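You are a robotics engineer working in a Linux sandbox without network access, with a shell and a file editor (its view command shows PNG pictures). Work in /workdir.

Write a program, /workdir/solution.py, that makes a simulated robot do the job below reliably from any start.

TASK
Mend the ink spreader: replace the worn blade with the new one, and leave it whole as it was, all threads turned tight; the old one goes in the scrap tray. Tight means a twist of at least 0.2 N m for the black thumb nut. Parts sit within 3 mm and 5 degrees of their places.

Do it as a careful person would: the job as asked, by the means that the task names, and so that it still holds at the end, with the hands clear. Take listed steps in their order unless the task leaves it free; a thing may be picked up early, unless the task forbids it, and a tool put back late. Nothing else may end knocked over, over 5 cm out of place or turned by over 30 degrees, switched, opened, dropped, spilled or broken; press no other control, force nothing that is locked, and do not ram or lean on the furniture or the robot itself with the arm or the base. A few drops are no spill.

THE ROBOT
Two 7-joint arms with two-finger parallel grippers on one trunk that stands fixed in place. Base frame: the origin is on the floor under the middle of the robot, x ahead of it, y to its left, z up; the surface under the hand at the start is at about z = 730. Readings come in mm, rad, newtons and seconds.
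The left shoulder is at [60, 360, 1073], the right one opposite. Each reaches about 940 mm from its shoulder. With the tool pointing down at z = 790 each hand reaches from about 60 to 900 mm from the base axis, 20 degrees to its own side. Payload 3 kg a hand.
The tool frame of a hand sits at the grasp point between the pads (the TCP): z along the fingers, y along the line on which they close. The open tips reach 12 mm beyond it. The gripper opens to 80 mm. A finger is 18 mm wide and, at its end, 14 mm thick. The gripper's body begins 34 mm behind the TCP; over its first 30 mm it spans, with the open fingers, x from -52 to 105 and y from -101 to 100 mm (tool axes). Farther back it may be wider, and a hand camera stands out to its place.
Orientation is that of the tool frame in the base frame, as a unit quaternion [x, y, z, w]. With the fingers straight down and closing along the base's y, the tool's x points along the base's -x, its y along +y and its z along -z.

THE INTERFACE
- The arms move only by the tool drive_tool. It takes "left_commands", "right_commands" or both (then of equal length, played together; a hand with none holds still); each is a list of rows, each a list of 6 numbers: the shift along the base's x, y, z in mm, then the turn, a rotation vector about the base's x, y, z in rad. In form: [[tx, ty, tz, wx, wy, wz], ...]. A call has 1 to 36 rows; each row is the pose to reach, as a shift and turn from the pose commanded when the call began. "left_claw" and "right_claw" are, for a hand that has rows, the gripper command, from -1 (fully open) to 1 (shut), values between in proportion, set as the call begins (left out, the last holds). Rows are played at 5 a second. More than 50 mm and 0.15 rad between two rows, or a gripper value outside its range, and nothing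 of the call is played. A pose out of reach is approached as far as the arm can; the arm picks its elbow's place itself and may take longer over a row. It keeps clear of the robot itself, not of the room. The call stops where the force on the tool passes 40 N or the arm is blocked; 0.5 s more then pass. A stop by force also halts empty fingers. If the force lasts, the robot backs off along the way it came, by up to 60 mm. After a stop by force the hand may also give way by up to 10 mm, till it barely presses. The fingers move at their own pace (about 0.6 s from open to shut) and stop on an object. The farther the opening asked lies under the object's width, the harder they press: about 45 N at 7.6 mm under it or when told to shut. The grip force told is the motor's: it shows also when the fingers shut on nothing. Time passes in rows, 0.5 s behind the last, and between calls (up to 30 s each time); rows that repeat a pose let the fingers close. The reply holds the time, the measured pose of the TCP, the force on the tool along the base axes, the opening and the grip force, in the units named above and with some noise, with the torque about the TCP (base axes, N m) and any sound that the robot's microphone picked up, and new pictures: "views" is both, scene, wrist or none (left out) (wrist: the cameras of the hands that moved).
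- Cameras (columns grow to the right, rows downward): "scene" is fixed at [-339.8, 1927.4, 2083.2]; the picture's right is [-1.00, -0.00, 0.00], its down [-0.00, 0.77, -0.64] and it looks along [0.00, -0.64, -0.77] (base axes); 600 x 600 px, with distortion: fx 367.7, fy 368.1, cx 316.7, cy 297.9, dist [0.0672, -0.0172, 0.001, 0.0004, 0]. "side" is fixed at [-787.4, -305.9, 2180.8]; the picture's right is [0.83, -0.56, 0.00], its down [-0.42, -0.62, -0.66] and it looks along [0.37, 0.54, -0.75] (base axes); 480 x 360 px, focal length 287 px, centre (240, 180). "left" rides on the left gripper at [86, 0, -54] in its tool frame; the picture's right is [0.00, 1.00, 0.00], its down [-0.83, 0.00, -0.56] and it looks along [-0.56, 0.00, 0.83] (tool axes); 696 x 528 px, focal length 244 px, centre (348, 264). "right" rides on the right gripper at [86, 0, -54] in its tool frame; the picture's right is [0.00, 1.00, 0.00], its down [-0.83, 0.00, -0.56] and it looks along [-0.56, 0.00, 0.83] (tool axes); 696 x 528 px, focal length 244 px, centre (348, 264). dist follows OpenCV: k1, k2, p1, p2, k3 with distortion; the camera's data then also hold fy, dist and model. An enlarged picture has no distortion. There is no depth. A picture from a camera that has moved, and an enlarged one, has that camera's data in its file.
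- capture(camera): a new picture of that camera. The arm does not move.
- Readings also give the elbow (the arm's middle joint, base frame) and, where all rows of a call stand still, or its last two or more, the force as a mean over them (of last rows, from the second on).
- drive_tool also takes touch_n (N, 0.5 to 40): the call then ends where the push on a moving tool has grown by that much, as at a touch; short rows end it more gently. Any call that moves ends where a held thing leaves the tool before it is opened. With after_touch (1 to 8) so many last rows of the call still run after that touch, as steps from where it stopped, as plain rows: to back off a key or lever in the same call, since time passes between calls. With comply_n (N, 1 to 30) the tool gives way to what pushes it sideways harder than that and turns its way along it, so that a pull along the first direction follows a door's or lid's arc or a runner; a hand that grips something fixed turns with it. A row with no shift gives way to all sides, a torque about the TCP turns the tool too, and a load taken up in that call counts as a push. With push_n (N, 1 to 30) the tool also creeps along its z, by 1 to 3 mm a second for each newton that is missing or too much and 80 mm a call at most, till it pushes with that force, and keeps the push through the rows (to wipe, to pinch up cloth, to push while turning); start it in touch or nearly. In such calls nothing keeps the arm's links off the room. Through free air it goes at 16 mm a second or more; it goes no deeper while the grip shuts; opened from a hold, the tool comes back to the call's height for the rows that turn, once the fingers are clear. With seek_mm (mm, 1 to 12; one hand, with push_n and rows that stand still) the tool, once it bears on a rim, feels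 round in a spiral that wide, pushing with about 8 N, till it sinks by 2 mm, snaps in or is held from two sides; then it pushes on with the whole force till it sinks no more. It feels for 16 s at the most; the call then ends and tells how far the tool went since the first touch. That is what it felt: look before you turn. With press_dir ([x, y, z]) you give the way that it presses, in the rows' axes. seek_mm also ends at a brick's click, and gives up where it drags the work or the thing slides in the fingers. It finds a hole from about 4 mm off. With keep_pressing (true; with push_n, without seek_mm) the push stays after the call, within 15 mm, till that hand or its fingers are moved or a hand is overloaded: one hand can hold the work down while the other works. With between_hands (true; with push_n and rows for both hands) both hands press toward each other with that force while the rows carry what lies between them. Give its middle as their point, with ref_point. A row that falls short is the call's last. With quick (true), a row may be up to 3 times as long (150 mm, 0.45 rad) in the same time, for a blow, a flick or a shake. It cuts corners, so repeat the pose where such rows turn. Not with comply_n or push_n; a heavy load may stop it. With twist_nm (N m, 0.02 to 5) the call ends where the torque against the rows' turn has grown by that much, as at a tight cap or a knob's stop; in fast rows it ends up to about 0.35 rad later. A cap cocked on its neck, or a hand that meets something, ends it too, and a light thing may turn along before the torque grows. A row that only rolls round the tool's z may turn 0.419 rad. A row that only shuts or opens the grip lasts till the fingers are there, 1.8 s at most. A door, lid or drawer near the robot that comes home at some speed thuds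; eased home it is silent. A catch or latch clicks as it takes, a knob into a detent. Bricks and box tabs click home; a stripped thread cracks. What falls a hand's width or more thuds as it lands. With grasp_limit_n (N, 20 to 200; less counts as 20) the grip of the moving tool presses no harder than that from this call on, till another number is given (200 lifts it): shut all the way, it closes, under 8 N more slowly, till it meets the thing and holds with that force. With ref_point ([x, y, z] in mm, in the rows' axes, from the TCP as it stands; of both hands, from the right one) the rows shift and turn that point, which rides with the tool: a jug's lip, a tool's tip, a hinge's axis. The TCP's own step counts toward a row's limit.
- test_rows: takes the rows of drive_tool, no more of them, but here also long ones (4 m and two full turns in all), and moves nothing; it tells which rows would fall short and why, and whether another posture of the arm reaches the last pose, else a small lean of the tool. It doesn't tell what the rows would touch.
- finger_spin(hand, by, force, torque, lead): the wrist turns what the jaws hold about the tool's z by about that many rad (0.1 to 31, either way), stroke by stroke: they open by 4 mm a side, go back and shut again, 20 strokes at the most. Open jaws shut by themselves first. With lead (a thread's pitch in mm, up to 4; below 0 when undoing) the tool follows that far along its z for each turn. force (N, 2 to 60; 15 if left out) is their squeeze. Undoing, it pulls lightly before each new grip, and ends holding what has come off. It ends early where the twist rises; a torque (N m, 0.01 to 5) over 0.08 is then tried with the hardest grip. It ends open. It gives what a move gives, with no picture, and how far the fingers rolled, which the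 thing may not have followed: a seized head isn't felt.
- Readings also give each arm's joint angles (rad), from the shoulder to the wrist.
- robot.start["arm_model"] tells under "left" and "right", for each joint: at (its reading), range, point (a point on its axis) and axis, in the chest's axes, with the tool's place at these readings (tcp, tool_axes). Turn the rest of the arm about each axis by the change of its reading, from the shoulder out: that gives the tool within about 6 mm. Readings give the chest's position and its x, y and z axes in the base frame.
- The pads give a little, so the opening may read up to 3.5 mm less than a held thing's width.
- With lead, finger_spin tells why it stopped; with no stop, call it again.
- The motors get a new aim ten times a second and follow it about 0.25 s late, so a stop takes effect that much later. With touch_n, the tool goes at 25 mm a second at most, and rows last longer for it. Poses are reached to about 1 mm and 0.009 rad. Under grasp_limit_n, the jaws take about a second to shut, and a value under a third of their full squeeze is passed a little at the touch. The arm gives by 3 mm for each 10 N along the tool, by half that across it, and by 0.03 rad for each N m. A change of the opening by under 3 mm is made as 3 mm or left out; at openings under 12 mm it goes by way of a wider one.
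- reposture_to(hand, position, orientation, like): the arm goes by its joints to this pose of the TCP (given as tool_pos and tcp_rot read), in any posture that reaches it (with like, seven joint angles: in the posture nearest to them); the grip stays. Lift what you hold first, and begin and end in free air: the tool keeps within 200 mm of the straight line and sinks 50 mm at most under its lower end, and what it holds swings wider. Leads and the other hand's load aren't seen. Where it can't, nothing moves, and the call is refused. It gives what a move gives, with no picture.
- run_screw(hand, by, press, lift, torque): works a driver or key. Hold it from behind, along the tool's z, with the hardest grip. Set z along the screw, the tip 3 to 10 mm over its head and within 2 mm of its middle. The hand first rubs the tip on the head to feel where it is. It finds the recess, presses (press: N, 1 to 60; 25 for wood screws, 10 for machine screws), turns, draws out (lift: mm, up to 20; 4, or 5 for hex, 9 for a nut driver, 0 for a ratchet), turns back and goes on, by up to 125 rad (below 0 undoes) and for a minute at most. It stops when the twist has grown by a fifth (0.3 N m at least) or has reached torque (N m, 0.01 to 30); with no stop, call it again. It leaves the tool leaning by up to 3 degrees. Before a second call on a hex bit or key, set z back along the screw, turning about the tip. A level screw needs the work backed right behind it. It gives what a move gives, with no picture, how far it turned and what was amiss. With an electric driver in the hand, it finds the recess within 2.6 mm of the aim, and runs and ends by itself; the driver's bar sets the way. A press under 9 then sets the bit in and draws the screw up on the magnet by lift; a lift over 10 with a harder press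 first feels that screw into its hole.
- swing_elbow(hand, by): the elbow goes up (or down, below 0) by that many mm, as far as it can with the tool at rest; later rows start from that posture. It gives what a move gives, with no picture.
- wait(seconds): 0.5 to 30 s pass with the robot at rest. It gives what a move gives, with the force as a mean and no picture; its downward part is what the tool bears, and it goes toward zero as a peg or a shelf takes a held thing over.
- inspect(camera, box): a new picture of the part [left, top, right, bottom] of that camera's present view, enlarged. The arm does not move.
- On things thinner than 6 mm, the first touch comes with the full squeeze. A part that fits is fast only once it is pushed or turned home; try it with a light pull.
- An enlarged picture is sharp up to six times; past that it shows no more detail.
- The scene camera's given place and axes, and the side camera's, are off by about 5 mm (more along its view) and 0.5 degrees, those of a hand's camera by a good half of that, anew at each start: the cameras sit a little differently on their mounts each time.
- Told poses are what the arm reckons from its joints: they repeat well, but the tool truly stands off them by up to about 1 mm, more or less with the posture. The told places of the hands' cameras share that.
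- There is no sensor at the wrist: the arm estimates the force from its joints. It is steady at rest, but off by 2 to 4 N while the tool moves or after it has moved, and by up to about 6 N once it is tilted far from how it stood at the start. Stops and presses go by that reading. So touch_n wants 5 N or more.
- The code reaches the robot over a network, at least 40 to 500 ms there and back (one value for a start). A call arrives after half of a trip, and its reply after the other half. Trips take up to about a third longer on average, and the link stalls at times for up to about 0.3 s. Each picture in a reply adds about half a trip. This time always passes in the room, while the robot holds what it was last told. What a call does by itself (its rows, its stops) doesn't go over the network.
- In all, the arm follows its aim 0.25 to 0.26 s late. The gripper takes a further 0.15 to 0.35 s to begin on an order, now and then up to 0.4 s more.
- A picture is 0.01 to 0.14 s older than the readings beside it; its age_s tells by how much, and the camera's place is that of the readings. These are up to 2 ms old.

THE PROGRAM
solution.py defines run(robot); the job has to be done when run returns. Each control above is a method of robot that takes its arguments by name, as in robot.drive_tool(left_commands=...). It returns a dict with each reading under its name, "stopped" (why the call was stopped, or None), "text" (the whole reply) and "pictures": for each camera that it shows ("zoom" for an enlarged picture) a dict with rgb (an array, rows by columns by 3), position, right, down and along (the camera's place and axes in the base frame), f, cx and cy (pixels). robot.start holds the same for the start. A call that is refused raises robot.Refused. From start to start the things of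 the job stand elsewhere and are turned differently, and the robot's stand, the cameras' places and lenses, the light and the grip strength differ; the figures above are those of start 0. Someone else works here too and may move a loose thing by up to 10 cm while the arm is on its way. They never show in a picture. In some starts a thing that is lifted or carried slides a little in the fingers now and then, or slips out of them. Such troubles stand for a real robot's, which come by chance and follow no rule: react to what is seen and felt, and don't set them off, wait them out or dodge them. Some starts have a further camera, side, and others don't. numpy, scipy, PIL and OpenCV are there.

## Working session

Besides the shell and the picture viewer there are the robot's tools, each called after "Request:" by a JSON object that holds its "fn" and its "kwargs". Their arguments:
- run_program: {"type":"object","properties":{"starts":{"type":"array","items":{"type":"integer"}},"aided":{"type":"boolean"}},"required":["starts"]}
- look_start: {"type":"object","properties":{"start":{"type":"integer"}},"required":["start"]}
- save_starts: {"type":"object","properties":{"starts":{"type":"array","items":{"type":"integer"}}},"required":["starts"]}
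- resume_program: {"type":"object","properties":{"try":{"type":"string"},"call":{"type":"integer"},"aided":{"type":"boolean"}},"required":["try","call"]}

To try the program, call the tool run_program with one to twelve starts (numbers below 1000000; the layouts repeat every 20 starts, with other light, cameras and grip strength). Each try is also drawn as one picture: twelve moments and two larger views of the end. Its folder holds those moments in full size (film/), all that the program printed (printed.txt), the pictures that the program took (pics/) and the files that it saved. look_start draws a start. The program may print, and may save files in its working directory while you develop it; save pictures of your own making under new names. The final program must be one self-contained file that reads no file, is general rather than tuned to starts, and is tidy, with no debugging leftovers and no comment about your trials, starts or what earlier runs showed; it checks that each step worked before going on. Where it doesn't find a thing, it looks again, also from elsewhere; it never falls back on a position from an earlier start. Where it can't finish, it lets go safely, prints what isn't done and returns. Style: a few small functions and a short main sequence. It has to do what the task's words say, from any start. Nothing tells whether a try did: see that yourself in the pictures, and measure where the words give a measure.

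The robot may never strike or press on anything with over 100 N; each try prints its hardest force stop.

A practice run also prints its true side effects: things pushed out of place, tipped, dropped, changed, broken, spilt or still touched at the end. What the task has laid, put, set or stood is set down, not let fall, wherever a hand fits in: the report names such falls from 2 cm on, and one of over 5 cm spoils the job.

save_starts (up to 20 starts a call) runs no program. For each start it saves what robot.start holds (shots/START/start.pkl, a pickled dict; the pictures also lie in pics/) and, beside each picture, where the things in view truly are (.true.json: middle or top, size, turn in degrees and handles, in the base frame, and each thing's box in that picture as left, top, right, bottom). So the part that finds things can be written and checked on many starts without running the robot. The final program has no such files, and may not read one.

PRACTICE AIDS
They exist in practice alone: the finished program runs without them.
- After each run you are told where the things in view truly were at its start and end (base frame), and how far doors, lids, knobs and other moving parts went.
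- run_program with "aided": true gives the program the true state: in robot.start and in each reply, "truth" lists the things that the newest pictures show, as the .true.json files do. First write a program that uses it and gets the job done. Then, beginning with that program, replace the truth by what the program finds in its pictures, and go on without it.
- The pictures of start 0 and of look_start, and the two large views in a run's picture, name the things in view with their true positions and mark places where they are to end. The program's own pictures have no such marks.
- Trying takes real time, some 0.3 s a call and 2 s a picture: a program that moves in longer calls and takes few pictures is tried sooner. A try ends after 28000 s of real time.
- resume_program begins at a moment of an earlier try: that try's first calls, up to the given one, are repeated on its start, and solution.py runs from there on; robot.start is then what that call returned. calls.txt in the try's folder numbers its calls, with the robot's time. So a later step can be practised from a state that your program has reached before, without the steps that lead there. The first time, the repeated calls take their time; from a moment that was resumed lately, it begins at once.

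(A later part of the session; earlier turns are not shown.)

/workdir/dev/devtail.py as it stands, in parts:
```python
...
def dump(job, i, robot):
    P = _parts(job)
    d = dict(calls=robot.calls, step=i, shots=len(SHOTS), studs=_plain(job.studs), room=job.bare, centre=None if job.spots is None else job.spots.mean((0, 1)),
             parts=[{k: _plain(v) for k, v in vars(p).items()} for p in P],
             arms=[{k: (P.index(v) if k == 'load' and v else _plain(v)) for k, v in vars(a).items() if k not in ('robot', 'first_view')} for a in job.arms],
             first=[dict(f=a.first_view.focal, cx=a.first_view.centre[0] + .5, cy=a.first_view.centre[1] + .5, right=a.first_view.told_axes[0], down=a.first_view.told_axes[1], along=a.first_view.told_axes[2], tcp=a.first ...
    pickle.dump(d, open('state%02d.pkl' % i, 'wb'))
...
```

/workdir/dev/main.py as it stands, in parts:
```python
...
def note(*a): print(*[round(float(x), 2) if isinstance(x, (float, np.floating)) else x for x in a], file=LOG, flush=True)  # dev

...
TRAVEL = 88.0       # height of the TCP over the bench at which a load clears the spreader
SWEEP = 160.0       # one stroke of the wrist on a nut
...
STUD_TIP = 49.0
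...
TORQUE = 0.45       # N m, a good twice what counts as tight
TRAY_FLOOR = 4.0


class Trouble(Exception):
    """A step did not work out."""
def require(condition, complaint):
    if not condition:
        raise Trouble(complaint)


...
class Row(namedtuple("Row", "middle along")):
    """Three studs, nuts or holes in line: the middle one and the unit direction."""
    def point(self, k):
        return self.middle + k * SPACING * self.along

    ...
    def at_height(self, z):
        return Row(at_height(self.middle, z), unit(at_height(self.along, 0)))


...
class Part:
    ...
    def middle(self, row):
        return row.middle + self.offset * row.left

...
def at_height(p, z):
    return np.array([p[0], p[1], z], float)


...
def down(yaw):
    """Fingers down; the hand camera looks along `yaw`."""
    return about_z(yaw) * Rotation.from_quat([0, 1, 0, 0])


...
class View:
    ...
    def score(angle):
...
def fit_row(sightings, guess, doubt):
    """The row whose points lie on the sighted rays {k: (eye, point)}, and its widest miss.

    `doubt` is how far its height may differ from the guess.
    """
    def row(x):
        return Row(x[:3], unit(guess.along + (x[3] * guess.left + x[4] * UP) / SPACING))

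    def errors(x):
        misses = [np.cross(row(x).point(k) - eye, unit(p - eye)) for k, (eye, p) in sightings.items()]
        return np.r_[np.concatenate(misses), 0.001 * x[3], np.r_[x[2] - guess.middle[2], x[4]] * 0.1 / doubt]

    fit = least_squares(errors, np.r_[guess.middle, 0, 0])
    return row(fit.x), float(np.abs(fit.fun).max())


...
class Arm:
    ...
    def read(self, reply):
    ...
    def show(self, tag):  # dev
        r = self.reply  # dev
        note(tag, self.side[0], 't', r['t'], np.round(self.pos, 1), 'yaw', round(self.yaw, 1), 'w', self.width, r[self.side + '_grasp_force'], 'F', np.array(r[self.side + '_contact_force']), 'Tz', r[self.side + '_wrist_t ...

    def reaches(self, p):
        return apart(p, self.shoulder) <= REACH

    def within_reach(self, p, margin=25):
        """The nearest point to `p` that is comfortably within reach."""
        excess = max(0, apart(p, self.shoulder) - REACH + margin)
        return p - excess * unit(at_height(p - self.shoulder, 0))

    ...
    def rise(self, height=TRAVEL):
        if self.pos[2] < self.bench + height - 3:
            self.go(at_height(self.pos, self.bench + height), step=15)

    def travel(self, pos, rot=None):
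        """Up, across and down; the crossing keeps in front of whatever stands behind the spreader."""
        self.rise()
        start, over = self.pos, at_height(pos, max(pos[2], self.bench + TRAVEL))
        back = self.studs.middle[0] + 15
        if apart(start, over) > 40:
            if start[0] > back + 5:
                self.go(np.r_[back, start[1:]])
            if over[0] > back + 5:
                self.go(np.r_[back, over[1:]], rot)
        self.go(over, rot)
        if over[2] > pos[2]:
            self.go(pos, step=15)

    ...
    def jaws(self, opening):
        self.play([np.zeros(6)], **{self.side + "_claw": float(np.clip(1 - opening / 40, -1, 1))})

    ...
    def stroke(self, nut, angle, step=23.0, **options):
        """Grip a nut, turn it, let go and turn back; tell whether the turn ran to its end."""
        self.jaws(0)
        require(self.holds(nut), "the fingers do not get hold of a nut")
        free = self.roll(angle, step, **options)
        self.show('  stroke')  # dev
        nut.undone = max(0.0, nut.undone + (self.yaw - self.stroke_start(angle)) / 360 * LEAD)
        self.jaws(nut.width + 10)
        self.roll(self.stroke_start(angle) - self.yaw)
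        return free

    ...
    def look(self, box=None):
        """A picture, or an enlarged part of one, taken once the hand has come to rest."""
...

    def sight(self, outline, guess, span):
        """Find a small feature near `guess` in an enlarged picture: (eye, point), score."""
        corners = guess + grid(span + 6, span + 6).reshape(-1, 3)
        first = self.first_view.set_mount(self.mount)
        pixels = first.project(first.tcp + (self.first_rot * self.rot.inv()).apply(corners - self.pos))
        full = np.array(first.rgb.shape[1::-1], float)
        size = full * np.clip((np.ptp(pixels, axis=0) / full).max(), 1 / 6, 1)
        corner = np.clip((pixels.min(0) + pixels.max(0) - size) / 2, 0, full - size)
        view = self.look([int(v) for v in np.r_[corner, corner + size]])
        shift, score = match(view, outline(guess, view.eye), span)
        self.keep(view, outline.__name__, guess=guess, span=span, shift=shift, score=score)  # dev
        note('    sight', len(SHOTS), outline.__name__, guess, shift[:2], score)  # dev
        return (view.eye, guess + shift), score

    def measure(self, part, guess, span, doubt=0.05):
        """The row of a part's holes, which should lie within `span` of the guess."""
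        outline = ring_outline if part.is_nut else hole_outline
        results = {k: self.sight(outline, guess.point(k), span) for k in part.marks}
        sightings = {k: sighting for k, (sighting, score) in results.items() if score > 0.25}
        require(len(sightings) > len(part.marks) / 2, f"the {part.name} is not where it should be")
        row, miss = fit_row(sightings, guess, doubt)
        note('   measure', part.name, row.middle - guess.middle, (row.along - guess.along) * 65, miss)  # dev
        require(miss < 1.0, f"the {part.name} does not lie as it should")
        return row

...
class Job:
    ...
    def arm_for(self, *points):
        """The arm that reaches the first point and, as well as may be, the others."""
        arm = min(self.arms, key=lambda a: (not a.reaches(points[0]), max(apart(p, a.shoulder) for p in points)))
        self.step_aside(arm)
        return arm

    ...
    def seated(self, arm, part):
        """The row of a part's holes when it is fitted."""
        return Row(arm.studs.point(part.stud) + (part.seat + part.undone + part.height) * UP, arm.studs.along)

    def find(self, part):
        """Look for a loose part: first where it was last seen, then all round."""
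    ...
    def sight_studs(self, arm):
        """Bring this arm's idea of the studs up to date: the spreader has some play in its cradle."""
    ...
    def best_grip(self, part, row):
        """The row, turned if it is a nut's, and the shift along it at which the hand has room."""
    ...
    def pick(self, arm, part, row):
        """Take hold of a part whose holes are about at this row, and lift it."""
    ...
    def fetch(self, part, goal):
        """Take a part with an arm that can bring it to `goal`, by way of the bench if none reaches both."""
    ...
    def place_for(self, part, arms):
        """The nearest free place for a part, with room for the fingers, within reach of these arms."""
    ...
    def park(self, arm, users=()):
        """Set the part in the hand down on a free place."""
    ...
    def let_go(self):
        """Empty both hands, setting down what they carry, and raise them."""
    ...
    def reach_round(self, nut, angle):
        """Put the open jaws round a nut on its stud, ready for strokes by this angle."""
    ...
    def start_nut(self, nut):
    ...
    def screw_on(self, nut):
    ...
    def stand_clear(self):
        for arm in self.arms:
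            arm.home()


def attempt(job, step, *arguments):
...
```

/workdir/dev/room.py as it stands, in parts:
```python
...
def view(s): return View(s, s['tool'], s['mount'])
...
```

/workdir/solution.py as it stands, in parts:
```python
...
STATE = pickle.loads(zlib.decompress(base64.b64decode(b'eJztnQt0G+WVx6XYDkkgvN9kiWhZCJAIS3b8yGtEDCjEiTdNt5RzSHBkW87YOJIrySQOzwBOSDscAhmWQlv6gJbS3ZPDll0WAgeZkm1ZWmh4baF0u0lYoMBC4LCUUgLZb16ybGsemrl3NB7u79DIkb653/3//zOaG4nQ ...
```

```bash
cd /workdir; sed -n 620,950p dev/main.py; cat dev/build.py dev/devtail.py dev/shots.py
```

```text
            if row:
                part.loose = row
                return row
        raise Trouble(f"the {part.name} is not to be seen")

    def spot(self, arm, part, near):
        view = arm.look()
        if part.colour:
            row, score = find_oblong(view, part, near, 280)
            if score < 0.6:
                return None
            rows = [Row(row.middle - sign * part.offset * row.left, sign * row.along) for sign in (1, -1)]
            return max(rows, key=lambda r: arm.sight(hole_outline, r.middle, 5)[1]) if part.offset else row
        points = near + grid(220, 1)
        if part.is_nut:
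            spots = nut_map(view.plan(points)) * (self.gap(points, part) > 0)
            note('   nut', len(SHOTS), points[spots == spots.max()][0], spots.max())  # dev
            return Row(points[spots == spots.max()][0], heading(0)) if spots.max() > 0.03 else None
        row, score = find_row(hole_map(view.plan(points)), points)
        note('   bar', len(SHOTS), row, score)  # dev
        return Row(row.middle, row.along * np.sign(row.along @ self.studs.along)) if score > 0.2 else None

    def sight_studs(self, arm):
        """Bring this arm's idea of the studs up to date: the spreader has some play in its cradle."""
        tips = arm.studs.at_height(arm.bench + STUD_TIP)
        arm.jaws(80)
        arm.travel(arm.within_reach(tips.middle + 42 * UP - 25 * arm.sign * tips.along, 5), arm.facing(self.bar, tips))
        sightings = {k: arm.sight(stud_outline, tips.point(k), 3)[0] for k in (-1, 0, 1)}
        row, miss = fit_row(sightings, tips, 0.05)
        note('   studs', row.middle - tips.middle, (row.along - tips.along) * 65, miss)  # dev
        require(miss < 0.8, "the studs are not to be made out")
        arm.studs = row.at_height(arm.bench)

    # ------------------------------------------------------------ moving parts

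    def best_grip(self, part, row):
        """The row, turned if it is a nut's, and the shift along it at which the hand has room."""
        def room(option):
            turned, shift = option
            tcp = part.middle(turned) + shift * turned.along
            fingers = self.gap(tcp + np.outer([-1, 1], turned.left) * (part.width / 2 + 14), part)
            palm = min(apart(tcp + d * turned.left, self.studs.point(k)) for d in range(-90, 91, 30) for k in (-1, 0, 1))
            return min(15, fingers.min(), palm - 25 if part.is_nut else 15)

        if not part.loose:
            return row, 0
        if part.is_nut:
            return max(((Row(row.middle, heading(a)), 0) for a in (0, 30, -30, 60, -60, 90)), key=room)
        return max(((row, shift) for shift in (0, 12, -12, 24, -24)), key=room)

    def pick(self, arm, part, row):
        """Take hold of a part whose holes are about at this row, and lift it."""
        row, shift = self.best_grip(part, row)

        def grip_at(row):
            return part.middle(row) + shift * row.along + (GRIP - part.height) * UP

        arm.jaws(part.width + 14)
        arm.travel(grip_at(row) + 32 * UP, arm.facing(part, row))
        if part.loose:
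            row = arm.measure(part, row, 7).at_height(row.middle[2])
        arm.settle(at_height(grip_at(row), arm.pos[2]), arm.facing(part, row))
        arm.lower(grip_at(row)[2])
        arm.show('  at grip')  # dev
        require(arm.pos[2] < grip_at(row)[2] + 2, f"something is in the way of the {part.name}")
        if part.loose:
            row = arm.measure(part, row, 3)
        arm.jaws(0)
        require(arm.holds(part), f"the hand does not hold the {part.name}")
        arm.note_grasp(row)
        lifted = arm.move(arm.pos + 30 * UP, step=4, touch_n=25)
        arm.show('  lifted')  # dev
        if not lifted and arm.holds(part):
            arm.lower(grip_at(row)[2])
        require(lifted and arm.holds(part), f"the {part.name} does not come up")
        arm.load = part

    def fetch(self, part, goal):
        """Take a part with an arm that can bring it to `goal`, by way of the bench if none reaches both."""
        for _ in range(2):
            row = self.find(part) if part.loose else self.seated(self.arms[0], part)
            arm = self.arm_for(part.middle(row), goal)
            self.pick(arm, part, row if part.loose else self.seated(arm, part))
            if arm.reaches(goal):
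                return arm
            self.park(arm, self.arms)
        raise Trouble(f"the {part.name} is out of reach")

    def place_for(self, part, arms):
        """The nearest free place for a part, with room for the fingers, within reach of these arms."""
        taken = np.float32(~self.bare | (self.gap(self.spots, part, fingers=True) < 0))
        allowed = self.spots[..., 0] < self.studs.middle[0] - 70
        for arm in arms:
            allowed &= np.linalg.norm((self.spots - arm.shoulder)[..., :2], axis=-1) < REACH - 20
        aim = self.studs.point(1.4 * part.stud) + (80 if part.is_nut else 140) * self.studs.left
        options = []
        for along in [heading(0)] if part.is_nut else [self.studs.along, -arms[0].sign * heading(0)]:
            shape = part.distance(Row(np.zeros(3), along), grid(120, 2), fingers=True) < 12
            fits = allowed & (cv2.filter2D(taken, -1, np.float32(shape), borderType=cv2.BORDER_REPLICATE) < 0.5)
            options += [Row(p, along) for p in self.spots[fits]]
        require(options, f"there is no room for the {part.name}")
        return min(options, key=lambda row: apart(row.middle, aim))

    def park(self, arm, users=()):
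        """Set the part in the hand down on a free place."""
        part = arm.load
        for _ in range(3):
            place = self.place_for(part, [arm, *users]).at_height(arm.bench + part.height)
            arm.travel(at_height(part.middle(place), arm.bench + GRIP + 25), arm.facing(part, place))
            require(arm.holds(part), f"the {part.name} slipped out of the hand")
            if arm.lower(arm.bench + GRIP - 7) and arm.pos[2] < arm.bench + GRIP + 6:
                arm.show('  parked')  # dev
                part.loose = place
                return arm.release()
            self.bare &= part.distance(place, self.spots) > 0
        raise Trouble(f"the {part.name} can't be set down")

    def let_go(self):
        """Empty both hands, setting down what they carry, and raise them."""
        for arm in self.arms:
            if arm.load and arm.holds(arm.load):
                self.park(arm)
            elif arm.load:
                arm.load.loose, arm.load = arm.held_row().at_height(arm.bench), None
            elif arm.pos[2] < arm.bench + TRAVEL - 3:
                arm.jaws(arm.width + 8)
            arm.rise()

    # ------------------------------------------------------------ the steps

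    def reach_round(self, nut, angle):
        """Put the open jaws round a nut on its stud, ready for strokes by this angle."""
        arm = self.arm_for(self.studs.point(nut.stud))
        rot, row = down(arm.stroke_start(angle)), self.seated(arm, nut)
        arm.jaws(nut.width + 14)
        arm.travel(row.middle + 32 * UP, rot)
        nut.loose = row     # to be looked for if it is not there
        centre = at_height(arm.measure(nut, row, 4).middle, arm.bench + nut.seat + GRIP + 2)
        nut.loose = None
        arm.settle(at_height(centre, arm.pos[2]), rot)
        require(not arm.lower(centre[2]), "something is in the way of a nut")
        return arm

    def unscrew(self, nut):
        if nut.loose:
            return self.find(nut)
        arm = self.reach_round(nut, SWEEP)
        while nut.undone < THREAD - 1:
            require(arm.stroke(nut, SWEEP), "a nut does not turn")
        place = at_height(arm.pos, arm.bench + nut.seat + nut.undone + GRIP)
        for _ in range(6):
            arm.move(place, down(arm.stroke_start(SWEEP)))
            if arm.spin_off():
                arm.load = nut
                arm.note_grasp(Row(arm.pos, heading(0)))
                arm.jaws(0)
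                return self.park(arm)
            arm.roll(arm.stroke_start(SWEEP) - arm.yaw)
        raise Trouble("a nut does not come off")

    def lift_bar(self):
        self.park(self.fetch(self.bar, self.studs.middle))

    def scrap_worn_blade(self):
        if self.worn.loose and self.worn_blade_in_tray():
            return
        tray = self.find(self.tray)
        tray = Row(tray.middle, tray.along * np.sign(tray.along[0]))
        arm = self.fetch(self.worn, tray.middle)
        arm.travel(*arm.pose_for(Row(tray.middle, -arm.sign * tray.along), over=self.worn.height + 12, centred=True))
        require(arm.holds(self.worn), "the worn blade slipped out of the hand")
        floor = arm.bench + TRAY_FLOOR + GRIP
        require(arm.lower(floor - 8) and arm.pos[2] < floor + 6, "the worn blade does not go into the tray")
        arm.show('  in tray')  # dev
        walls = np.array([[tray.middle + d * tray.along + side * tray.left - 5 * UP for d in range(-80, -30, 5)]
                          for side in (-42, 42)])
        note('   walls', tint(arm.look().plan(walls), "red").mean(1))  # dev
        require(tint(arm.look().plan(walls), "red").mean(1).min() > 0.5, "the tray is no longer there")
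        self.worn.loose = arm.held_row()
        arm.release()
        require(self.worn_blade_in_tray(), "the worn blade is not in the tray")

    def worn_blade_in_tray(self):
        blade = self.find(self.worn)
        ends = self.worn.middle(blade) + np.outer([-1, 1], blade.along) * self.worn.length / 2
        note('   ends', self.tray.distance(self.tray.loose, ends))  # dev
        return self.tray.distance(self.tray.loose, ends).max() < 0

    def bring_over_studs(self, part):
        """Fetch a part and hold it with its holes just over the tips of the studs."""
        goal = part.middle(Row(self.studs.point(part.stud), self.studs.along))
        self.sight_studs(self.arm_for(goal, part.middle(part.loose)))
        arm = self.fetch(part, goal)
        tips = self.seated(arm, part).at_height(arm.bench + STUD_TIP + part.height)
        if part.is_nut:
            tips = Row(tips.middle, about_z(arm.stroke_start(-SWEEP) - arm.yaw).apply(arm.held_row().along))
        arm.travel(*arm.pose_for(tips, over=15))
        require(arm.holds(part), f"the {part.name} slipped out of the hand")
        expected = arm.held_row()
        row = arm.measure(part, expected, 5, doubt=0.05 if part.is_nut else 1.0)
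        require(apart(row.middle, expected.middle) < 1.2 or not part.is_nut, "a nut has slid in the fingers")
        arm.note_grasp(row)
        arm.settle(*arm.pose_for(tips, over=3))
        return arm

    def fit_strip(self, part):
        arm = self.bring_over_studs(part)
        seat = self.seated(arm, part)
        arm.lower(arm.pose_for(seat)[0][2] - 4, force=12)
        arm.show('  seated')  # dev
        note('   seat error', arm.held_row().middle - seat.middle)  # dev
        require(arm.held_row().middle[2] < seat.middle[2] + 2.5, f"the {part.name} does not go down on the studs")
        part.loose = None
        arm.release()

    def start_nut(self, nut):
        arm = self.bring_over_studs(nut)
        note('   grasp', arm.grasp.middle)  # dev
        require(arm.lower(arm.pos[2] - 8), "a nut does not meet its stud")
        note('   nut bottom over tip', arm.held_row().middle - arm.studs.point(nut.stud) - (STUD_TIP + nut.height) * UP)  # dev
        place = arm.pos
        arm.load, nut.loose, nut.undone = None, None, THREAD
        for _ in range(3):
            arm.stroke(nut, -SWEEP, step=8, push_n=5)
            arm.move(place)

    def screw_on(self, nut):
        if nut.loose:
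            self.start_nut(nut)
        arm = self.reach_round(nut, -SWEEP)
        for _ in range(15):
            if not arm.stroke(nut, -SWEEP, step=23 if nut.undone > 0.9 else 8, twist_nm=TORQUE):
                if not arm.stroke(nut, -40, step=2.5, twist_nm=TORQUE):
                    note('   undone', nut.undone)  # dev
                    nut.undone = 0.0
                    arm.rise()
                    return arm.measure(nut, self.seated(arm, nut), 2.5)
        raise Trouble("a nut does not get tight")

    def stand_clear(self):
        for arm in self.arms:
            arm.home()


def attempt(job, step, *arguments):
    for tries_left in range(4, -1, -1):
        try:
            job.let_go()
            return step(*arguments)
        except Trouble as trouble:
            note('TROUBLE', trouble); print('retry:', trouble)  # dev
            [arm.look() for arm in job.arms if arm.pos[2] < 1000]  # dev
            if not tries_left:
                raise


def run(robot):
    job = Job(robot)
    steps = [("finding the spreader", job.survey),
             *[("finding the studs", job.calibrate, arm) for arm in job.arms],
             *[("taking a nut off", job.unscrew, nut) for nut in job.nuts],
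             ("taking the clamp bar off", job.lift_bar),
             ("putting the worn blade in the scrap tray", job.scrap_worn_blade),
             ("fitting the new blade", job.fit_strip, job.new),
             ("fitting the clamp bar", job.fit_strip, job.bar),
             *[("screwing a nut on", job.screw_on, nut) for nut in job.nuts],
             ("taking the hands away", job.stand_clear)]
    for i, (name, step, *arguments) in enumerate(steps):
        note('=====', i, name, 'calls', robot.calls)  # dev
        dump(job, i, robot)  # dev
        try:
            attempt(job, step, *arguments)
        except Trouble as trouble:
            print(name, trouble)
            return
        except SystemExit:  # dev
            dump(job, 99, robot); note('calls', robot.calls); return  # dev
import sys, re, pickle, base64, zlib
# build.py dev | final | resume STATE.pkl [extra.py]
src = open('/workdir/dev/main.py').read(); mode = sys.argv[1]
if mode == 'final':
    out = ''.join(l for l in src.splitlines(True) if not l.rstrip().endswith('# dev'))
else:
    out = src + open('/workdir/dev/devtail.py').read()
if mode == 'resume':
    d = pickle.load(open(sys.argv[2], 'rb'))
    out += '\nimport base64, zlib\nSTATE = pickle.loads(zlib.decompress(base64.b64decode(%r)))\n' % base64.b64encode(zlib.compress(pickle.dumps(d)))
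    out = out.replace('    job = Job(robot)\n', '    job = restore(robot, STATE)\n', 1).replace("        note('=====', i,", "        if i < STATE['step']: continue\n        note('=====', i,", 1)
    if len(sys.argv) > 3: out += open(sys.argv[3]).read()
    print('resume at call', d['calls'])
open('/workdir/solution.py', 'w').write(out); compile(out, 's', 'exec'); print(len(out.splitlines()), 'lines')


class Counted:
    def __init__(s, robot, calls=0): s._r, s.calls, s.start, s.Refused = robot, calls, robot.start, robot.Refused
    def __getattr__(s, name):
        f = getattr(s._r, name)
        def call(*a, **k):
            s.calls += 1
            return f(*a, **k)
        return call
def _plain(x):
    if isinstance(x, Row): return ('Row', x.middle, x.along)
    if isinstance(x, Rotation): return ('Rot', x.as_quat())
    return x
def _rich(x):
    if isinstance(x, tuple) and x and isinstance(x[0], str) and x[0] == 'Row': return Row(x[1], x[2])
    if isinstance(x, tuple) and x and isinstance(x[0], str) and x[0] == 'Rot': return Rotation.from_quat(x[1])
    return x
def _parts(job): return [*job.nuts, job.bar, job.worn, job.new, job.tray, job.cradle]
def dump(job, i, robot):
    P = _parts(job)
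    d = dict(calls=robot.calls, step=i, shots=len(SHOTS), studs=_plain(job.studs), room=job.bare, centre=None if job.spots is None else job.spots.mean((0, 1)),
             parts=[{k: _plain(v) for k, v in vars(p).items()} for p in P],
             arms=[{k: (P.index(v) if k == 'load' and v else _plain(v)) for k, v in vars(a).items() if k not in ('robot', 'first_view')} for a in job.arms],
             first=[dict(f=a.first_view.focal, cx=a.first_view.centre[0] + .5, cy=a.first_view.centre[1] + .5, right=a.first_view.told_axes[0], down=a.first_view.told_axes[1], along=a.first_view.told_axes[2], tcp=a.first_view.tcp) for a in job.arms])
    pickle.dump(d, open('state%02d.pkl' % i, 'wb'))
def restore(robot, d):
    real = robot.start
    fake = dict(real, pictures={s: dict(f, rgb=np.zeros((528, 696, 3)), position=f['tcp']) for s, f in zip(('left', 'right'), d['first'])})
    for a in d['arms']: fake.update({k: v for k, v in a['reply'].items() if k.startswith(a['side']) or k in ('t', 'text', 'stopped')})
    robot.start = fake; job = Job(robot); P = _parts(job)
    for p, q in zip(P, d['parts']): p.loose = _rich(q['loose']); p.undone = q.get('undone', 0)
    for a, q, f in zip(job.arms, d['arms'], d['first']):
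        vars(a).update({k: (P[v] if k == 'load' and v is not None else _rich(v)) for k, v in q.items()}); a.first_view.tcp = f['tcp']
    job.studs = _rich(d['studs']); job.bare = d['room'] > 0; job.spots = d['centre'] + grid(400, 2)
    robot.calls = d['calls']; SHOTS.extend([''] * d['shots'])
    return job
_run = run
def run(robot):
    import traceback
    try: _run(Counted(robot))
    except Exception: note(traceback.format_exc()); raise
import pickle, glob, cv2, numpy as np, sys
def load(run): return [dict(pickle.load(open(f,'rb')),file=f) for f in sorted(glob.glob(f'/workdir/runs/{run}/shot*.pkl'))]
def mont(ims, out, cols, sc=1., labels=None):
    o=[]
    for i,a in enumerate(ims):
        a=cv2.resize(np.ascontiguousarray(a),None,fx=sc,fy=sc,interpolation=cv2.INTER_AREA if sc<1 else cv2.INTER_CUBIC) if sc!=1 else np.array(a)
        if a.ndim==2: a=np.dstack([a]*3)
        if labels: cv2.putText(a,str(labels[i]),(3,12),0,0.42,(255,255,0),1)
        o.append(a)
    H=max(a.shape[0] for a in o)+2; W=max(a.shape[1] for a in o)+2
    o=[np.pad(a,((0,H-a.shape[0]),(0,W-a.shape[1]),(0,0))) for a in o]
    while len(o)%cols: o.append(np.zeros_like(o[0]))
    cv2.imwrite(out,np.vstack([np.hstack(o[i:i+cols]) for i in range(0,len(o),cols)])[...,::-1])
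def sheet(run, idx=None, cols=6, sc=0.36, out='/tmp/m.png', draw=True):
    import os; cwd=os.getcwd(); os.chdir('/tmp'); import main as M; os.chdir(cwd)
    S={int(s['file'][-7:-4]):s for s in load(run)}; ims=[]; lab=[]
    for i in (idx or sorted(S)):
        s=S[i]; im=np.ascontiguousarray(s['rgb']).copy()
        if 'guess' in s and draw:
            v=M.View(s,s['tool'],s['mount'])
            for u in v.project(getattr(M,s['tag'])(s['guess']+s.get('shift',0),v.eye)[:,0]): cv2.circle(im,tuple(int(round(x)) for x in u),2,(255,0,255),-1)
        ims.append(cv2.resize(im,(int(696*sc),int(528*sc)),interpolation=cv2.INTER_AREA)); lab.append('%d %s %s'%(i,s['tag'][:4],'%.2f'%s['score'] if 'score' in s else ''))
    mont(ims,out,cols,1,lab)
```

```bash
cd /workdir; ls runs; cat runs/015_start7/log.txt | cut -c1-220 | head -60; echo; cat runs/014_start7/log.txt | cut -c1-220 | tail -50
```

```text
002_start0
003_start0
004_start0
005_start0
005_start3
005_start7
006_start11
006_start13
006_start16
006_start17
006_start2
006_start4
006_start7
006_start9
007_start12
007_start7
008_start7
009_start7
010_start7
011_start7
012_start7
013_start7
014_start7
015_start7
===== 10 screwing a nut on calls 370
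    sight 59 stud_outline [680.6  -24.27 779.1 ] [ 0.43 -0.27] 0.51
    sight 60 stud_outline [680.76  40.73 779.1 ] [ 0.4  -0.17] 0.46
    sight 61 stud_outline [680.92 105.73 779.1 ] [ 0.4  -0.67] 0.49
   studs [ 0.41 -0.29 -0.02] [-0.01  0.   -0.04] 0.19
   nut 62 [588.7 -16.6 745.3] 0.22
    sight 63 ring_outline [588.7 -16.6 745.3] [-0.55  0.23] 0.79
   measure thumb nut [-0.55  0.23  0.  ] [0. 0. 0.] 0.0
    settle 1 [ 0.15 -0.03  0.2 ] [-0.11  0.11 -0.11]
  at grip r t 701.2 [588.3 -16.6 745.7] yaw 0.1 w 41.9 0.0 F [ 0.4 -0.3  1.9] Tz -0.06 q [ 0.8 -0.2  1.8  0.4]  
    sight 64 ring_outline [588.15 -16.37 745.3 ] [0.2 0.1] 0.81
   measure thumb nut [0.2 0.1 0. ] [0. 0. 0.] 0.0
  lifted r t 706.4 [588.1 -17.1 776.1] yaw 0.1 w 26.6 44.8 F [-0.5 -0.2  0.4] Tz -0.24 q [ 0.8 -0.2  1.9  0.4]  
    sight 65 ring_outline [680.72 -24.21 809.3 ] [0.47 0.  ] 0.8
   measure thumb nut [0.47 0.   0.  ] [ 0. -0.  0.] 0.0
    settle 7 [-0.04 -0.15 -0.2 ] [-0.13  0.28 -0.08]
   grasp [0.22 0.05 0.3 ]
   nut bottom over tip [ 0.17 -0.35 -0.8 ]
  stroke r t 730.7 [681.5 -25.1 793.5] yaw -34.7 w 26.6 45.5 F [-2.2 -3.2  5.8] Tz -0.04 q [ 0.8 -0.3  1.5  0.9]  
  stroke r t 741.5 [681.8 -24.8 793.4] yaw -34.4 w 25.9 44.8 F [-1.6 -1.5  3. ] Tz -0.16 q [ 0.7 -0.3  1.5  0.9]  
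  stroke r t 752.4 [681.4 -24.6 793.7] yaw -35.4 w 26.2 44.9 F [-1.  -2.3  5.1] Tz 0.01 q [ 0.7 -0.3  1.5  1. ]  
    sight 66 ring_outline [681.02 -24.56 792.17] [ 0.33 -0.33] 0.84
   measure thumb nut [ 0.33 -0.33  0.  ] [0. 0. 0.] 0.0
    settle 6 [-0.15 -0.21 -0.4 ] [-0.1   0.05  0.13]
  stroke r t 776.1 [681.5 -25.3 790.5] yaw -35.2 w 26.6 44.9 F [ 0.7 -1.9  1.2] Tz -0.14 q [ 0.7 -0.3  1.5  0.9]  
  stroke r t 783.8 [681.2 -25.2 790.7] yaw -34.1 w 26.2 44.7 F [-0.4 -1.1 -0.1] Tz 0.04 q [ 0.7 -0.3  1.5  0.9] stopped in row 7 (right hand): the torque grew by the amount asked 
  stroke r t 792.4 [681.1 -24.9 790.5] yaw 85.1 w 26.6 44.5 F [-0.1  0.   0.5] Tz -0.1 q [ 0.4  0.1  1.5 -0.9]  
  stroke r t 798.2 [681.6 -25.5 790.2] yaw -35.4 w 26.6 44.9 F [ 0.7 -3.4  1.1] Tz 0.08 q [ 0.7 -0.3  1.5  1. ]  
  stroke r t 804.8 [681.4 -25.5 790.1] yaw -34.9 w 25.9 44.3 F [ 0.5 -2.3  0.4] Tz -0.09 q [ 0.7 -0.2  1.5  1. ]  
  stroke r t 811.5 [681.7 -25.4 790.4] yaw -35.2 w 26.2 44.4 F [ 1.5 -3.7 -0.3] Tz -0.16 q [ 0.7 -0.3  1.5  1. ]  
  stroke r t 818.4 [681.4 -25.4 790. ] yaw -35.3 w 26.6 44.8 F [ 0.  -1.9  0.6] Tz -0.12 q [ 0.7 -0.2  1.5  1. ]  
  stroke r t 825.9 [681.  -25.3 789.7] yaw -35.0 w 25.9 45.1 F [0.5 1.3 1.2] Tz 0.07 q [ 0.7 -0.2  1.5  1. ]  
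  stroke r t 839.6 [681.3 -25.1 790.8] yaw -35.0 w 26.6 45.0 F [ 1.5 -1.1  1.1] Tz -0.1 q [ 0.7 -0.3  1.5  1. ]  
  stroke r t 849.3 [681.6 -25.2 790.2] yaw 21.4 w 26.2 44.9 F [2.6 0.8 0.1] Tz -0.09 q [ 0.5 -0.1  1.5  0.1] stopped in row 15 (right hand): the torque grew by the amount asked 
  stroke r t 854.8 [681.1 -24.8 790.1] yaw 121.2 w 25.9 44.8 F [ 0.8 -1.2  0.4] Tz -0.14 q [ 0.3  0.3  1.5 -1.5] stopped in row 3 (right hand): the torque grew by the amount asked 
   undone 0.0
    sight 67 ring_outline [681.02 -24.56 788.3 ] [ 0.  -0.2] 0.82
   measure thumb nut [ 0.  -0.2  0. ] [0. 0. 0.] 0.0
===== 11 screwing a nut on calls 483
    sight 68 stud_outline [680.5  -24.66 779.3 ] [0.47 0.67] 0.23
    sight 69 stud_outline [680.45  40.34 779.3 ] [-0.23 -0.21] 0.52
    sight 70 stud_outline [680.39 105.34 779.3 ] [-0.7 -1.8] 0.61
   studs [-0.15 -0.92 -0.21] [-0.59 -0.    0.13] 0.88
TROUBLE the studs are not to be made out
    sight 72 stud_outline [680.5  -24.66 779.3 ] [0.4  0.93] 0.24
    sight 73 stud_outline [680.45  40.34 779.3 ] [-0.4   0.03] 0.53
    sight 74 stud_outline [680.39 105.34 779.3 ] [-0.52 -1.61] 0.61
   studs [-0.17 -0.71 -0.22] [-0.47 -0.    0.14] 0.9
TROUBLE the studs are not to be made out
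    sight 76 stud_outline [680.5  -24.66 779.3 ] [0.43 1.23] 0.24
    sight 77 stud_outline [680.45  40.34 779.3 ] [-0.37  0.3 ] 0.51
    sight 78 stud_outline [680.39 105.34 779.3 ] [-0.57 -1.43] 0.61
   studs [-0.17 -0.47 -0.23] [-0.51 -0.    0.14] 0.95
TROUBLE the studs are not to be made out
    sight 80 stud_outline [680.5  -24.66 779.3 ] [0.67 0.8 ] 0.25
    sight 81 stud_outline [680.45  40.34 779.3 ] [-0.13 -0.1 ] 0.53
    sight 82 stud_outline [680.39 105.34 779.3 ] [-0.5 -1.7] 0.61
   studs [ 0.02 -0.81 -0.21] [-0.6  -0.    0.13] 0.88
TROUBLE the studs are not to be made out
    sight 84 stud_outline [680.5  -24.66 779.3 ] [0.67 0.73] 0.24

begin r t 868.2 [681.7 -25.1 789.9] yaw 125.1 w 41.0 F [-0.1  0.4 -0.7] Tz -0.18 q [ 0.2  0.4  1.5 -1.5]  
[([681.0, -25.0, 780.0], -68.0)]
   STOP r t 872.6 [681.6 -25.  789.9] yaw 124.1 w 25.9 F [-0.9 -2.7  2.1] Tz -0.14 q [ 0.2  0.4  1.5 -1.4] stopped in row 3 (right hand): the torque grew by the amount asked 
tw 0.20 r t 872.6 [681.6 -25.  789.9] yaw 124.1 w 25.9 F [-0.9 -2.7  2.1] Tz -0.14 q [ 0.2  0.4  1.5 -1.4] stopped in row 3 (right hand): the torque grew by the amount asked 
   rolled 1.02 [([682.0, -25.0, 780.0], -70.0)]
   STOP r t 878.5 [681.3 -24.9 789.8] yaw 123.7 w 25.9 F [ 2.  -0.5 -0.1] Tz -0.1 q [ 0.2  0.4  1.5 -1.4] stopped in row 3 (right hand): the torque grew by the amount asked 
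tw 0.25 r t 878.5 [681.3 -24.9 789.8] yaw 123.7 w 25.9 F [ 2.  -0.5 -0.1] Tz -0.1 q [ 0.2  0.4  1.5 -1.4] stopped in row 3 (right hand): the torque grew by the amount asked 
   rolled 1.38 [([681.0, -25.0, 780.0], -71.0)]
   STOP r t 884.3 [681.1 -24.7 789.8] yaw 123.5 w 25.9 F [ 0.2 -0.7  1.1] Tz -0.32 q [ 0.2  0.4  1.5 -1.4] stopped in row 3 (right hand): the torque grew by the amount asked 
tw 0.30 r t 884.3 [681.1 -24.7 789.8] yaw 123.5 w 25.9 F [ 0.2 -0.7  1.1] Tz -0.32 q [ 0.2  0.4  1.5 -1.4] stopped in row 3 (right hand): the torque grew by the amount asked 
   rolled 1.54 [([681.0, -25.0, 780.0], -71.0)]
   STOP r t 893.0 [680.6 -24.3 790. ] yaw 108.9 w 25.9 F [ 0.4 -0.2 -0.4] Tz -0.15 q [ 0.2  0.3  1.5 -1.2] stopped in row 8 (right hand): the torque grew by the amount asked 
tw 0.35 r t 893.0 [680.6 -24.3 790. ] yaw 108.9 w 25.9 F [ 0.4 -0.2 -0.4] Tz -0.15 q [ 0.2  0.3  1.5 -1.2] stopped in row 8 (right hand): the torque grew by the amount asked 
   rolled 16.46 [([680.0, -24.0, 780.0], -83.0)]
   STOP r t 900.9 [680.8 -23.9 790.2] yaw 110.1 w 25.9 F [ 1.3  0.9 -0.1] Tz -0.09 q [ 0.2  0.3  1.5 -1.2] stopped in row 8 (right hand): the torque grew by the amount asked 
tw 0.40 r t 900.9 [680.8 -23.9 790.2] yaw 110.1 w 25.9 F [ 1.3  0.9 -0.1] Tz -0.09 q [ 0.2  0.3  1.5 -1.2] stopped in row 8 (right hand): the torque grew by the amount asked 
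   rolled 15.12 [([680.0, -24.0, 780.0], -84.0)]
   STOP r t 908.7 [680.7 -23.9 790.4] yaw 111.2 w 25.9 F [ 1.  -3.1  0.6] Tz 0.11 q [ 0.2  0.3  1.5 -1.2] stopped in row 7 (right hand): the torque grew by the amount asked 
tw 0.50 r t 908.7 [680.7 -23.9 790.4] yaw 111.2 w 25.9 F [ 1.  -3.1  0.6] Tz 0.11 q [ 0.2  0.3  1.5 -1.2] stopped in row 7 (right hand): the torque grew by the amount asked 
   rolled 13.53 [([680.0, -24.0, 780.0], -84.0)]
   STOP r t 916.9 [680.9 -23.9 790.6] yaw 107.5 w 25.9 F [-0.5 -1.7  0.5] Tz 0.03 q [ 0.2  0.3  1.5 -1.2] stopped in row 9 (right hand): the torque grew by the amount asked 
tw 0.60 r t 916.9 [680.9 -23.9 790.6] yaw 107.5 w 25.9 F [-0.5 -1.7  0.5] Tz 0.03 q [ 0.2  0.3  1.5 -1.2] stopped in row 9 (right hand): the torque grew by the amount asked 
   rolled 17.48 [([681.0, -25.0, 780.0], -85.0)]
tw 0.80 r t 931.6 [681.6 -24.2 790.8] yaw 56.9 w 26.6 F [ 4.5 -1.2  0.4] Tz 0.04 q [ 0.4  0.2  1.5 -0.4]  
   rolled 68.1 [([680.0, -24.0, 780.0], -90.0)]
tw 1.00 r t 945.8 [681.6 -24.  790.4] yaw 56.7 w 26.6 F [ 4.7 -2.2  0.3] Tz 0.43 q [ 0.4  0.2  1.5 -0.4]  
   rolled 68.1 [([680.0, -24.0, 780.0], -93.0)]
```

```bash
cd /workdir; cp dev/main.py dev/main_v1.py; python3 - <<'EOF'
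import re
p='dev/main.py'; s=open(p).read()
def rep(a,b,n=1):
    global s
    assert s.count(a)>=1, a
    s=s.replace(a,b) if n==0 else s.replace(a,b,n)

# fit_row takes a list
rep('''The row whose points lie on the sighted rays {k: (eye, point)}, and its widest miss.''','''The row whose points lie on the sighted rays [(k, eye, point)], and its widest miss.''')
rep('''for k, (eye, p) in sightings.items()]''','''for k, eye, p in sightings]''')
rep('''    def sight(self, outline, guess, span):
        """Find a small feature near `guess` in an enlarged picture: (eye, point), score."""''','''    def sight(self, outline, guess, span):
        """Find a small feature near `guess` in an enlarged picture: eye, point, score."""''')
rep('''        return (view.eye, guess + shift), score

''','''        return view.eye, guess + shift, score

    def sightings(self, outline, row, marks, span):
        """The rays to those points of a row at which the feature is plainly seen."""
        found = [(k, *self.sight(outline, row.point(k), span)) for k in marks]
        return [(k, eye, point) for k, eye, point, score in found if score > 0.25]

''')
rep('''        outline = ring_outline if part.is_nut else hole_outline
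        results = {k: self.sight(outline, guess.point(k), span) for k in part.marks}
        sightings = {k: sighting for k, (sighting, score) in results.items() if score > 0.25}
''','''        sightings = self.sightings(ring_outline if part.is_nut else hole_outline, guess, part.marks, span)
''')
rep('''arm.sight(hole_outline, r.middle, 5)[1])''','''arm.sight(hole_outline, r.middle, 5)[2])''')
rep('''        back = self.studs.middle[0] + 15
''','''        back = self.studs.middle[0] + 15 if self.studs else np.inf
''')

a=s.index('    def sight_studs(self, arm):'); b=s.index('    # ------------------------------------------------------------ moving parts')
s=s[:a]+'''    def sight_studs(self, arm, part):
        """Look afresh at the studs that a part goes on: the spreader has some play in its cradle."""
        tips = arm.studs.at_height(arm.bench + STUD_TIP)
        marks, sightings = [part.stud + k for k in part.marks], []
        arm.jaws(80)
        for yaw in (-30, 30):
            arm.travel(arm.within_reach(at_height(tips.point(part.stud), arm.bench + TRAVEL), 5), down(yaw))
            sightings += arm.sightings(stud_outline, tips, marks, 3)
        require(len(sightings) > len(marks), "the studs are not to be seen")
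        row, miss = fit_row(sightings, tips, 0.05)
        note('   studs', row.middle - tips.middle, (row.along - tips.along) * 65, miss)  # dev
        require(miss < 0.8, "the views of the studs do not agree")
        arm.studs = row.at_height(arm.bench)

'''+s[b:]

rep('''    def pick(self, arm, part, row):
        """Take hold of a part whose holes are about at this row, and lift it."""
        row, shift = self.best_grip(part, row)
''','''    def pick(self, arm, part):
        """Take hold of a part, on the bench or on the studs, and lift it."""
        row = part.loose.at_height(arm.bench + part.height) if part.loose else self.seated(arm, part)
        row, shift = self.best_grip(part, row)
''')
a=s.index('    def fetch(self, part, goal):'); b=s.index('    def place_for(self')
s=s[:a]+'''    def carrier(self, part, goal):
        """An arm that reaches both a part and its goal; if need be, the other one first brings the part nearer."""
        for _ in range(2):
            row = self.find(part) if part.loose else self.studs
            arm = self.arm_for(part.middle(row), goal)
            if arm.reaches(goal):
                return arm
            self.pick(arm, part)
            self.park(arm, self.arms)
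        raise Trouble(f"the {part.name} is out of reach")

'''+s[b:]
rep('''        self.park(self.fetch(self.bar, self.studs.middle))
''','''        arm = self.carrier(self.bar, self.studs.middle)
        self.pick(arm, self.bar)
        self.park(arm)
''')
rep('''        arm = self.fetch(self.worn, tray.middle)
''','''        arm = self.carrier(self.worn, tray.middle)
        self.pick(arm, self.worn)
''')
rep('''        goal = part.middle(Row(self.studs.point(part.stud), self.studs.along))
        self.sight_studs(self.arm_for(goal, part.middle(part.loose)))
        arm = self.fetch(part, goal)
''','''        arm = self.carrier(part, part.middle(Row(self.studs.point(part.stud), self.studs.along)))
        self.sight_studs(arm, part)
        self.pick(arm, part)
''')

a=s.index('    def screw_on(self, nut):'); b=s.index('    def stand_clear(self):')
s=s[:a]+'''    def screw_on(self, nut):
        """Run a nut down till it meets its seat, snug it as far as the pads hold, and feel that it is tight."""
        if nut.loose:
            self.start_nut(nut)
        arm = self.reach_round(nut, -SWEEP)
        while nut.undone > 0.7:
            arm.stroke(nut, -SWEEP)
        for _ in range(10):
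            if not arm.stroke(nut, -SWEEP, step=6, twist_nm=TORQUE):
                arm.stroke(nut, -60, step=2.5, twist_nm=2 * TORQUE)
                if not arm.stroke(nut, -40, step=2.5, twist_nm=TORQUE):
                    nut.undone = 0.0
                    arm.rise()
                    return arm.measure(nut, self.seated(arm, nut), 2.5)
        raise Trouble("a nut does not get tight")

'''+s[b:]
rep("self.show('  stroke')  # dev","self.show('  stroke %.2f' % nut.undone)  # dev")

a=s.index('def attempt(job, step')
s=s[:a]+'''def attempt(robot, job, step, *arguments):
    """Carry out a step, beginning it afresh if it goes wrong; return the last complaint if it never works."""
    for _ in range(TRIES):
        try:
            job.let_go()
            step(*arguments)
            return None
        except (Trouble, robot.Refused) as trouble:
            complaint = str(trouble)
            note('TROUBLE', trouble); print('retry:', step.__name__, trouble)  # dev
            [arm.look() for arm in job.arms if arm.pos[2] < 1000]  # dev
    return complaint


def run(robot):
    job = Job(robot)
    steps = [("finding the spreader", job.survey),
             *[(f"finding the studs with the {arm.side} hand", job.calibrate, arm) for arm in job.arms],
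             *[(f"taking nut {nut.stud + 2} off", job.unscrew, nut) for nut in job.nuts],
             ("taking the clamp bar off", job.lift_bar),
             ("putting the worn blade in the scrap tray", job.scrap_worn_blade),
             ("fitting the new blade", job.fit_strip, job.new),
             ("fitting the clamp bar", job.fit_strip, job.bar),
             *[(f"screwing nut {nut.stud + 2} on", job.screw_on, nut) for nut in job.nuts]]
    for index, (name, *step) in enumerate(steps):
        note('=====', index, name, 'calls', robot.calls)  # dev
        dump(job, index, robot)  # dev
        complaint = attempt(robot, job, *step)
        if complaint:
            print(f"Stopped while {name}: {complaint}. Not done:", "; ".join(s[0] for s in steps[index:]))
            break
    else:
        print("The blade is replaced and the three nuts are tight.")
    if attempt(robot, job, job.stand_clear):
        print("Not done: taking the hands away.")
'''
rep('''TRAY_FLOOR = 4.0
''','''TRAY_FLOOR = 4.0

TRIES = 5           # at each step
''')
open(p,'w').write(s)
b=open('dev/build.py').read()
b=b.replace('''.replace("        note('=====', i,", "        if i < STATE['step']: continue\\n        note('=====', i,", 1)''','''.replace("        note('=====', index,", "        if index < STATE['step']: continue\\n        note('=====', index,", 1)''')
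open('dev/build.py','w').write(b)
EOF
grep -n "index" dev/build.py | cut -c1-80; python3 dev/build.py resume runs/015_start7/state11.pkl
```

```text
11:    out = out.replace('    job = Job(robot)\n', '    job = restore(robot, STA
resume at call 483
959 lines
```

Request:
{"fn": "resume_program", "kwargs": {"try": "015_start7", "call": 483}}

```text
start 7: the program ran to its end; ended at 1118 s after 176 calls; force stops 0; side effects: none; picture: runs/016_start7/film.png
truly, at the start (base frame, mm): new blade middle [585.0, -196.0, 734.0], turned -6.0 degrees; long clamp bar middle [681.0, 40.0, 768.0], turned -90.0 degrees; black thumb nut middle [681.0, 105.0, 780.0], turned -90.0 degrees; black thumb nut middle [681.0, 40.0, 780.0], turned -90.0 degrees; black thumb nut middle [681.0, -25.0, 780.0], turned -90.0 degrees; worn blade middle [668.0, 40.0, 758.0], turned -90.0 degrees; blade scrap top [742.0, 346.0, 734.0], turned -75.0 degrees; red lock middle [545.0, 540.0, 740.0], turned -75.0 degrees; drop block middle [650.0, 490.0, 742.0], turned -100.0 degrees; scrap tray middle [742.0, 346.0, 742.0], turned -75.0 degrees; squeegee handle middle [715.0, 40.0, 760.0], turned -90.0 degrees
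truly, at the end (base frame, mm): new blade middle [669.0, 42.0, 758.0], turned -90.0 degrees; long clamp bar middle [682.0, 40.0, 768.0], turned -90.0 degrees; black thumb nut middle [681.0, 106.0, 780.0], turned -90.0 degrees; black thumb nut middle [564.0, 43.0, 737.0], turned -21.0 degrees; black thumb nut middle [681.0, -24.0, 780.0], turned -72.0 degrees; worn blade middle [742.0, 347.0, 738.0], turned 16.0 degrees; blade scrap top [743.0, 347.0, 734.0], turned -75.0 degrees; red lock middle [545.0, 540.0, 740.0], turned -75.0 degrees; red thumb nut middle [580.0, -535.0, 737.0], turned -90.0 degrees; drop block middle [650.0, 490.0, 742.0], turned -100.0 degrees; letter r block middle [545.0, 650.0, 742.0], turned -165.0 degrees; red thumb nut middle [645.0, -535.0, 737.0], turned -90.0 degrees; corner guide middle [595.0, -610.0, 738.0], turned 4.0 degrees; corner guide middle [677.0, -610.0, 738.0], turned -85.0 degrees
retry: screw_on the views of the studs do not agree
retry: screw_on the views of the studs do not agree
retry: screw_on the views of the studs do not agree
retry: screw_on the views of the studs do not agree
retry: screw_on the views of the studs do not agree
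Stopped while screwing nut 2 on: the views of the studs do not agree. Not done: screwing nut 2 on
```

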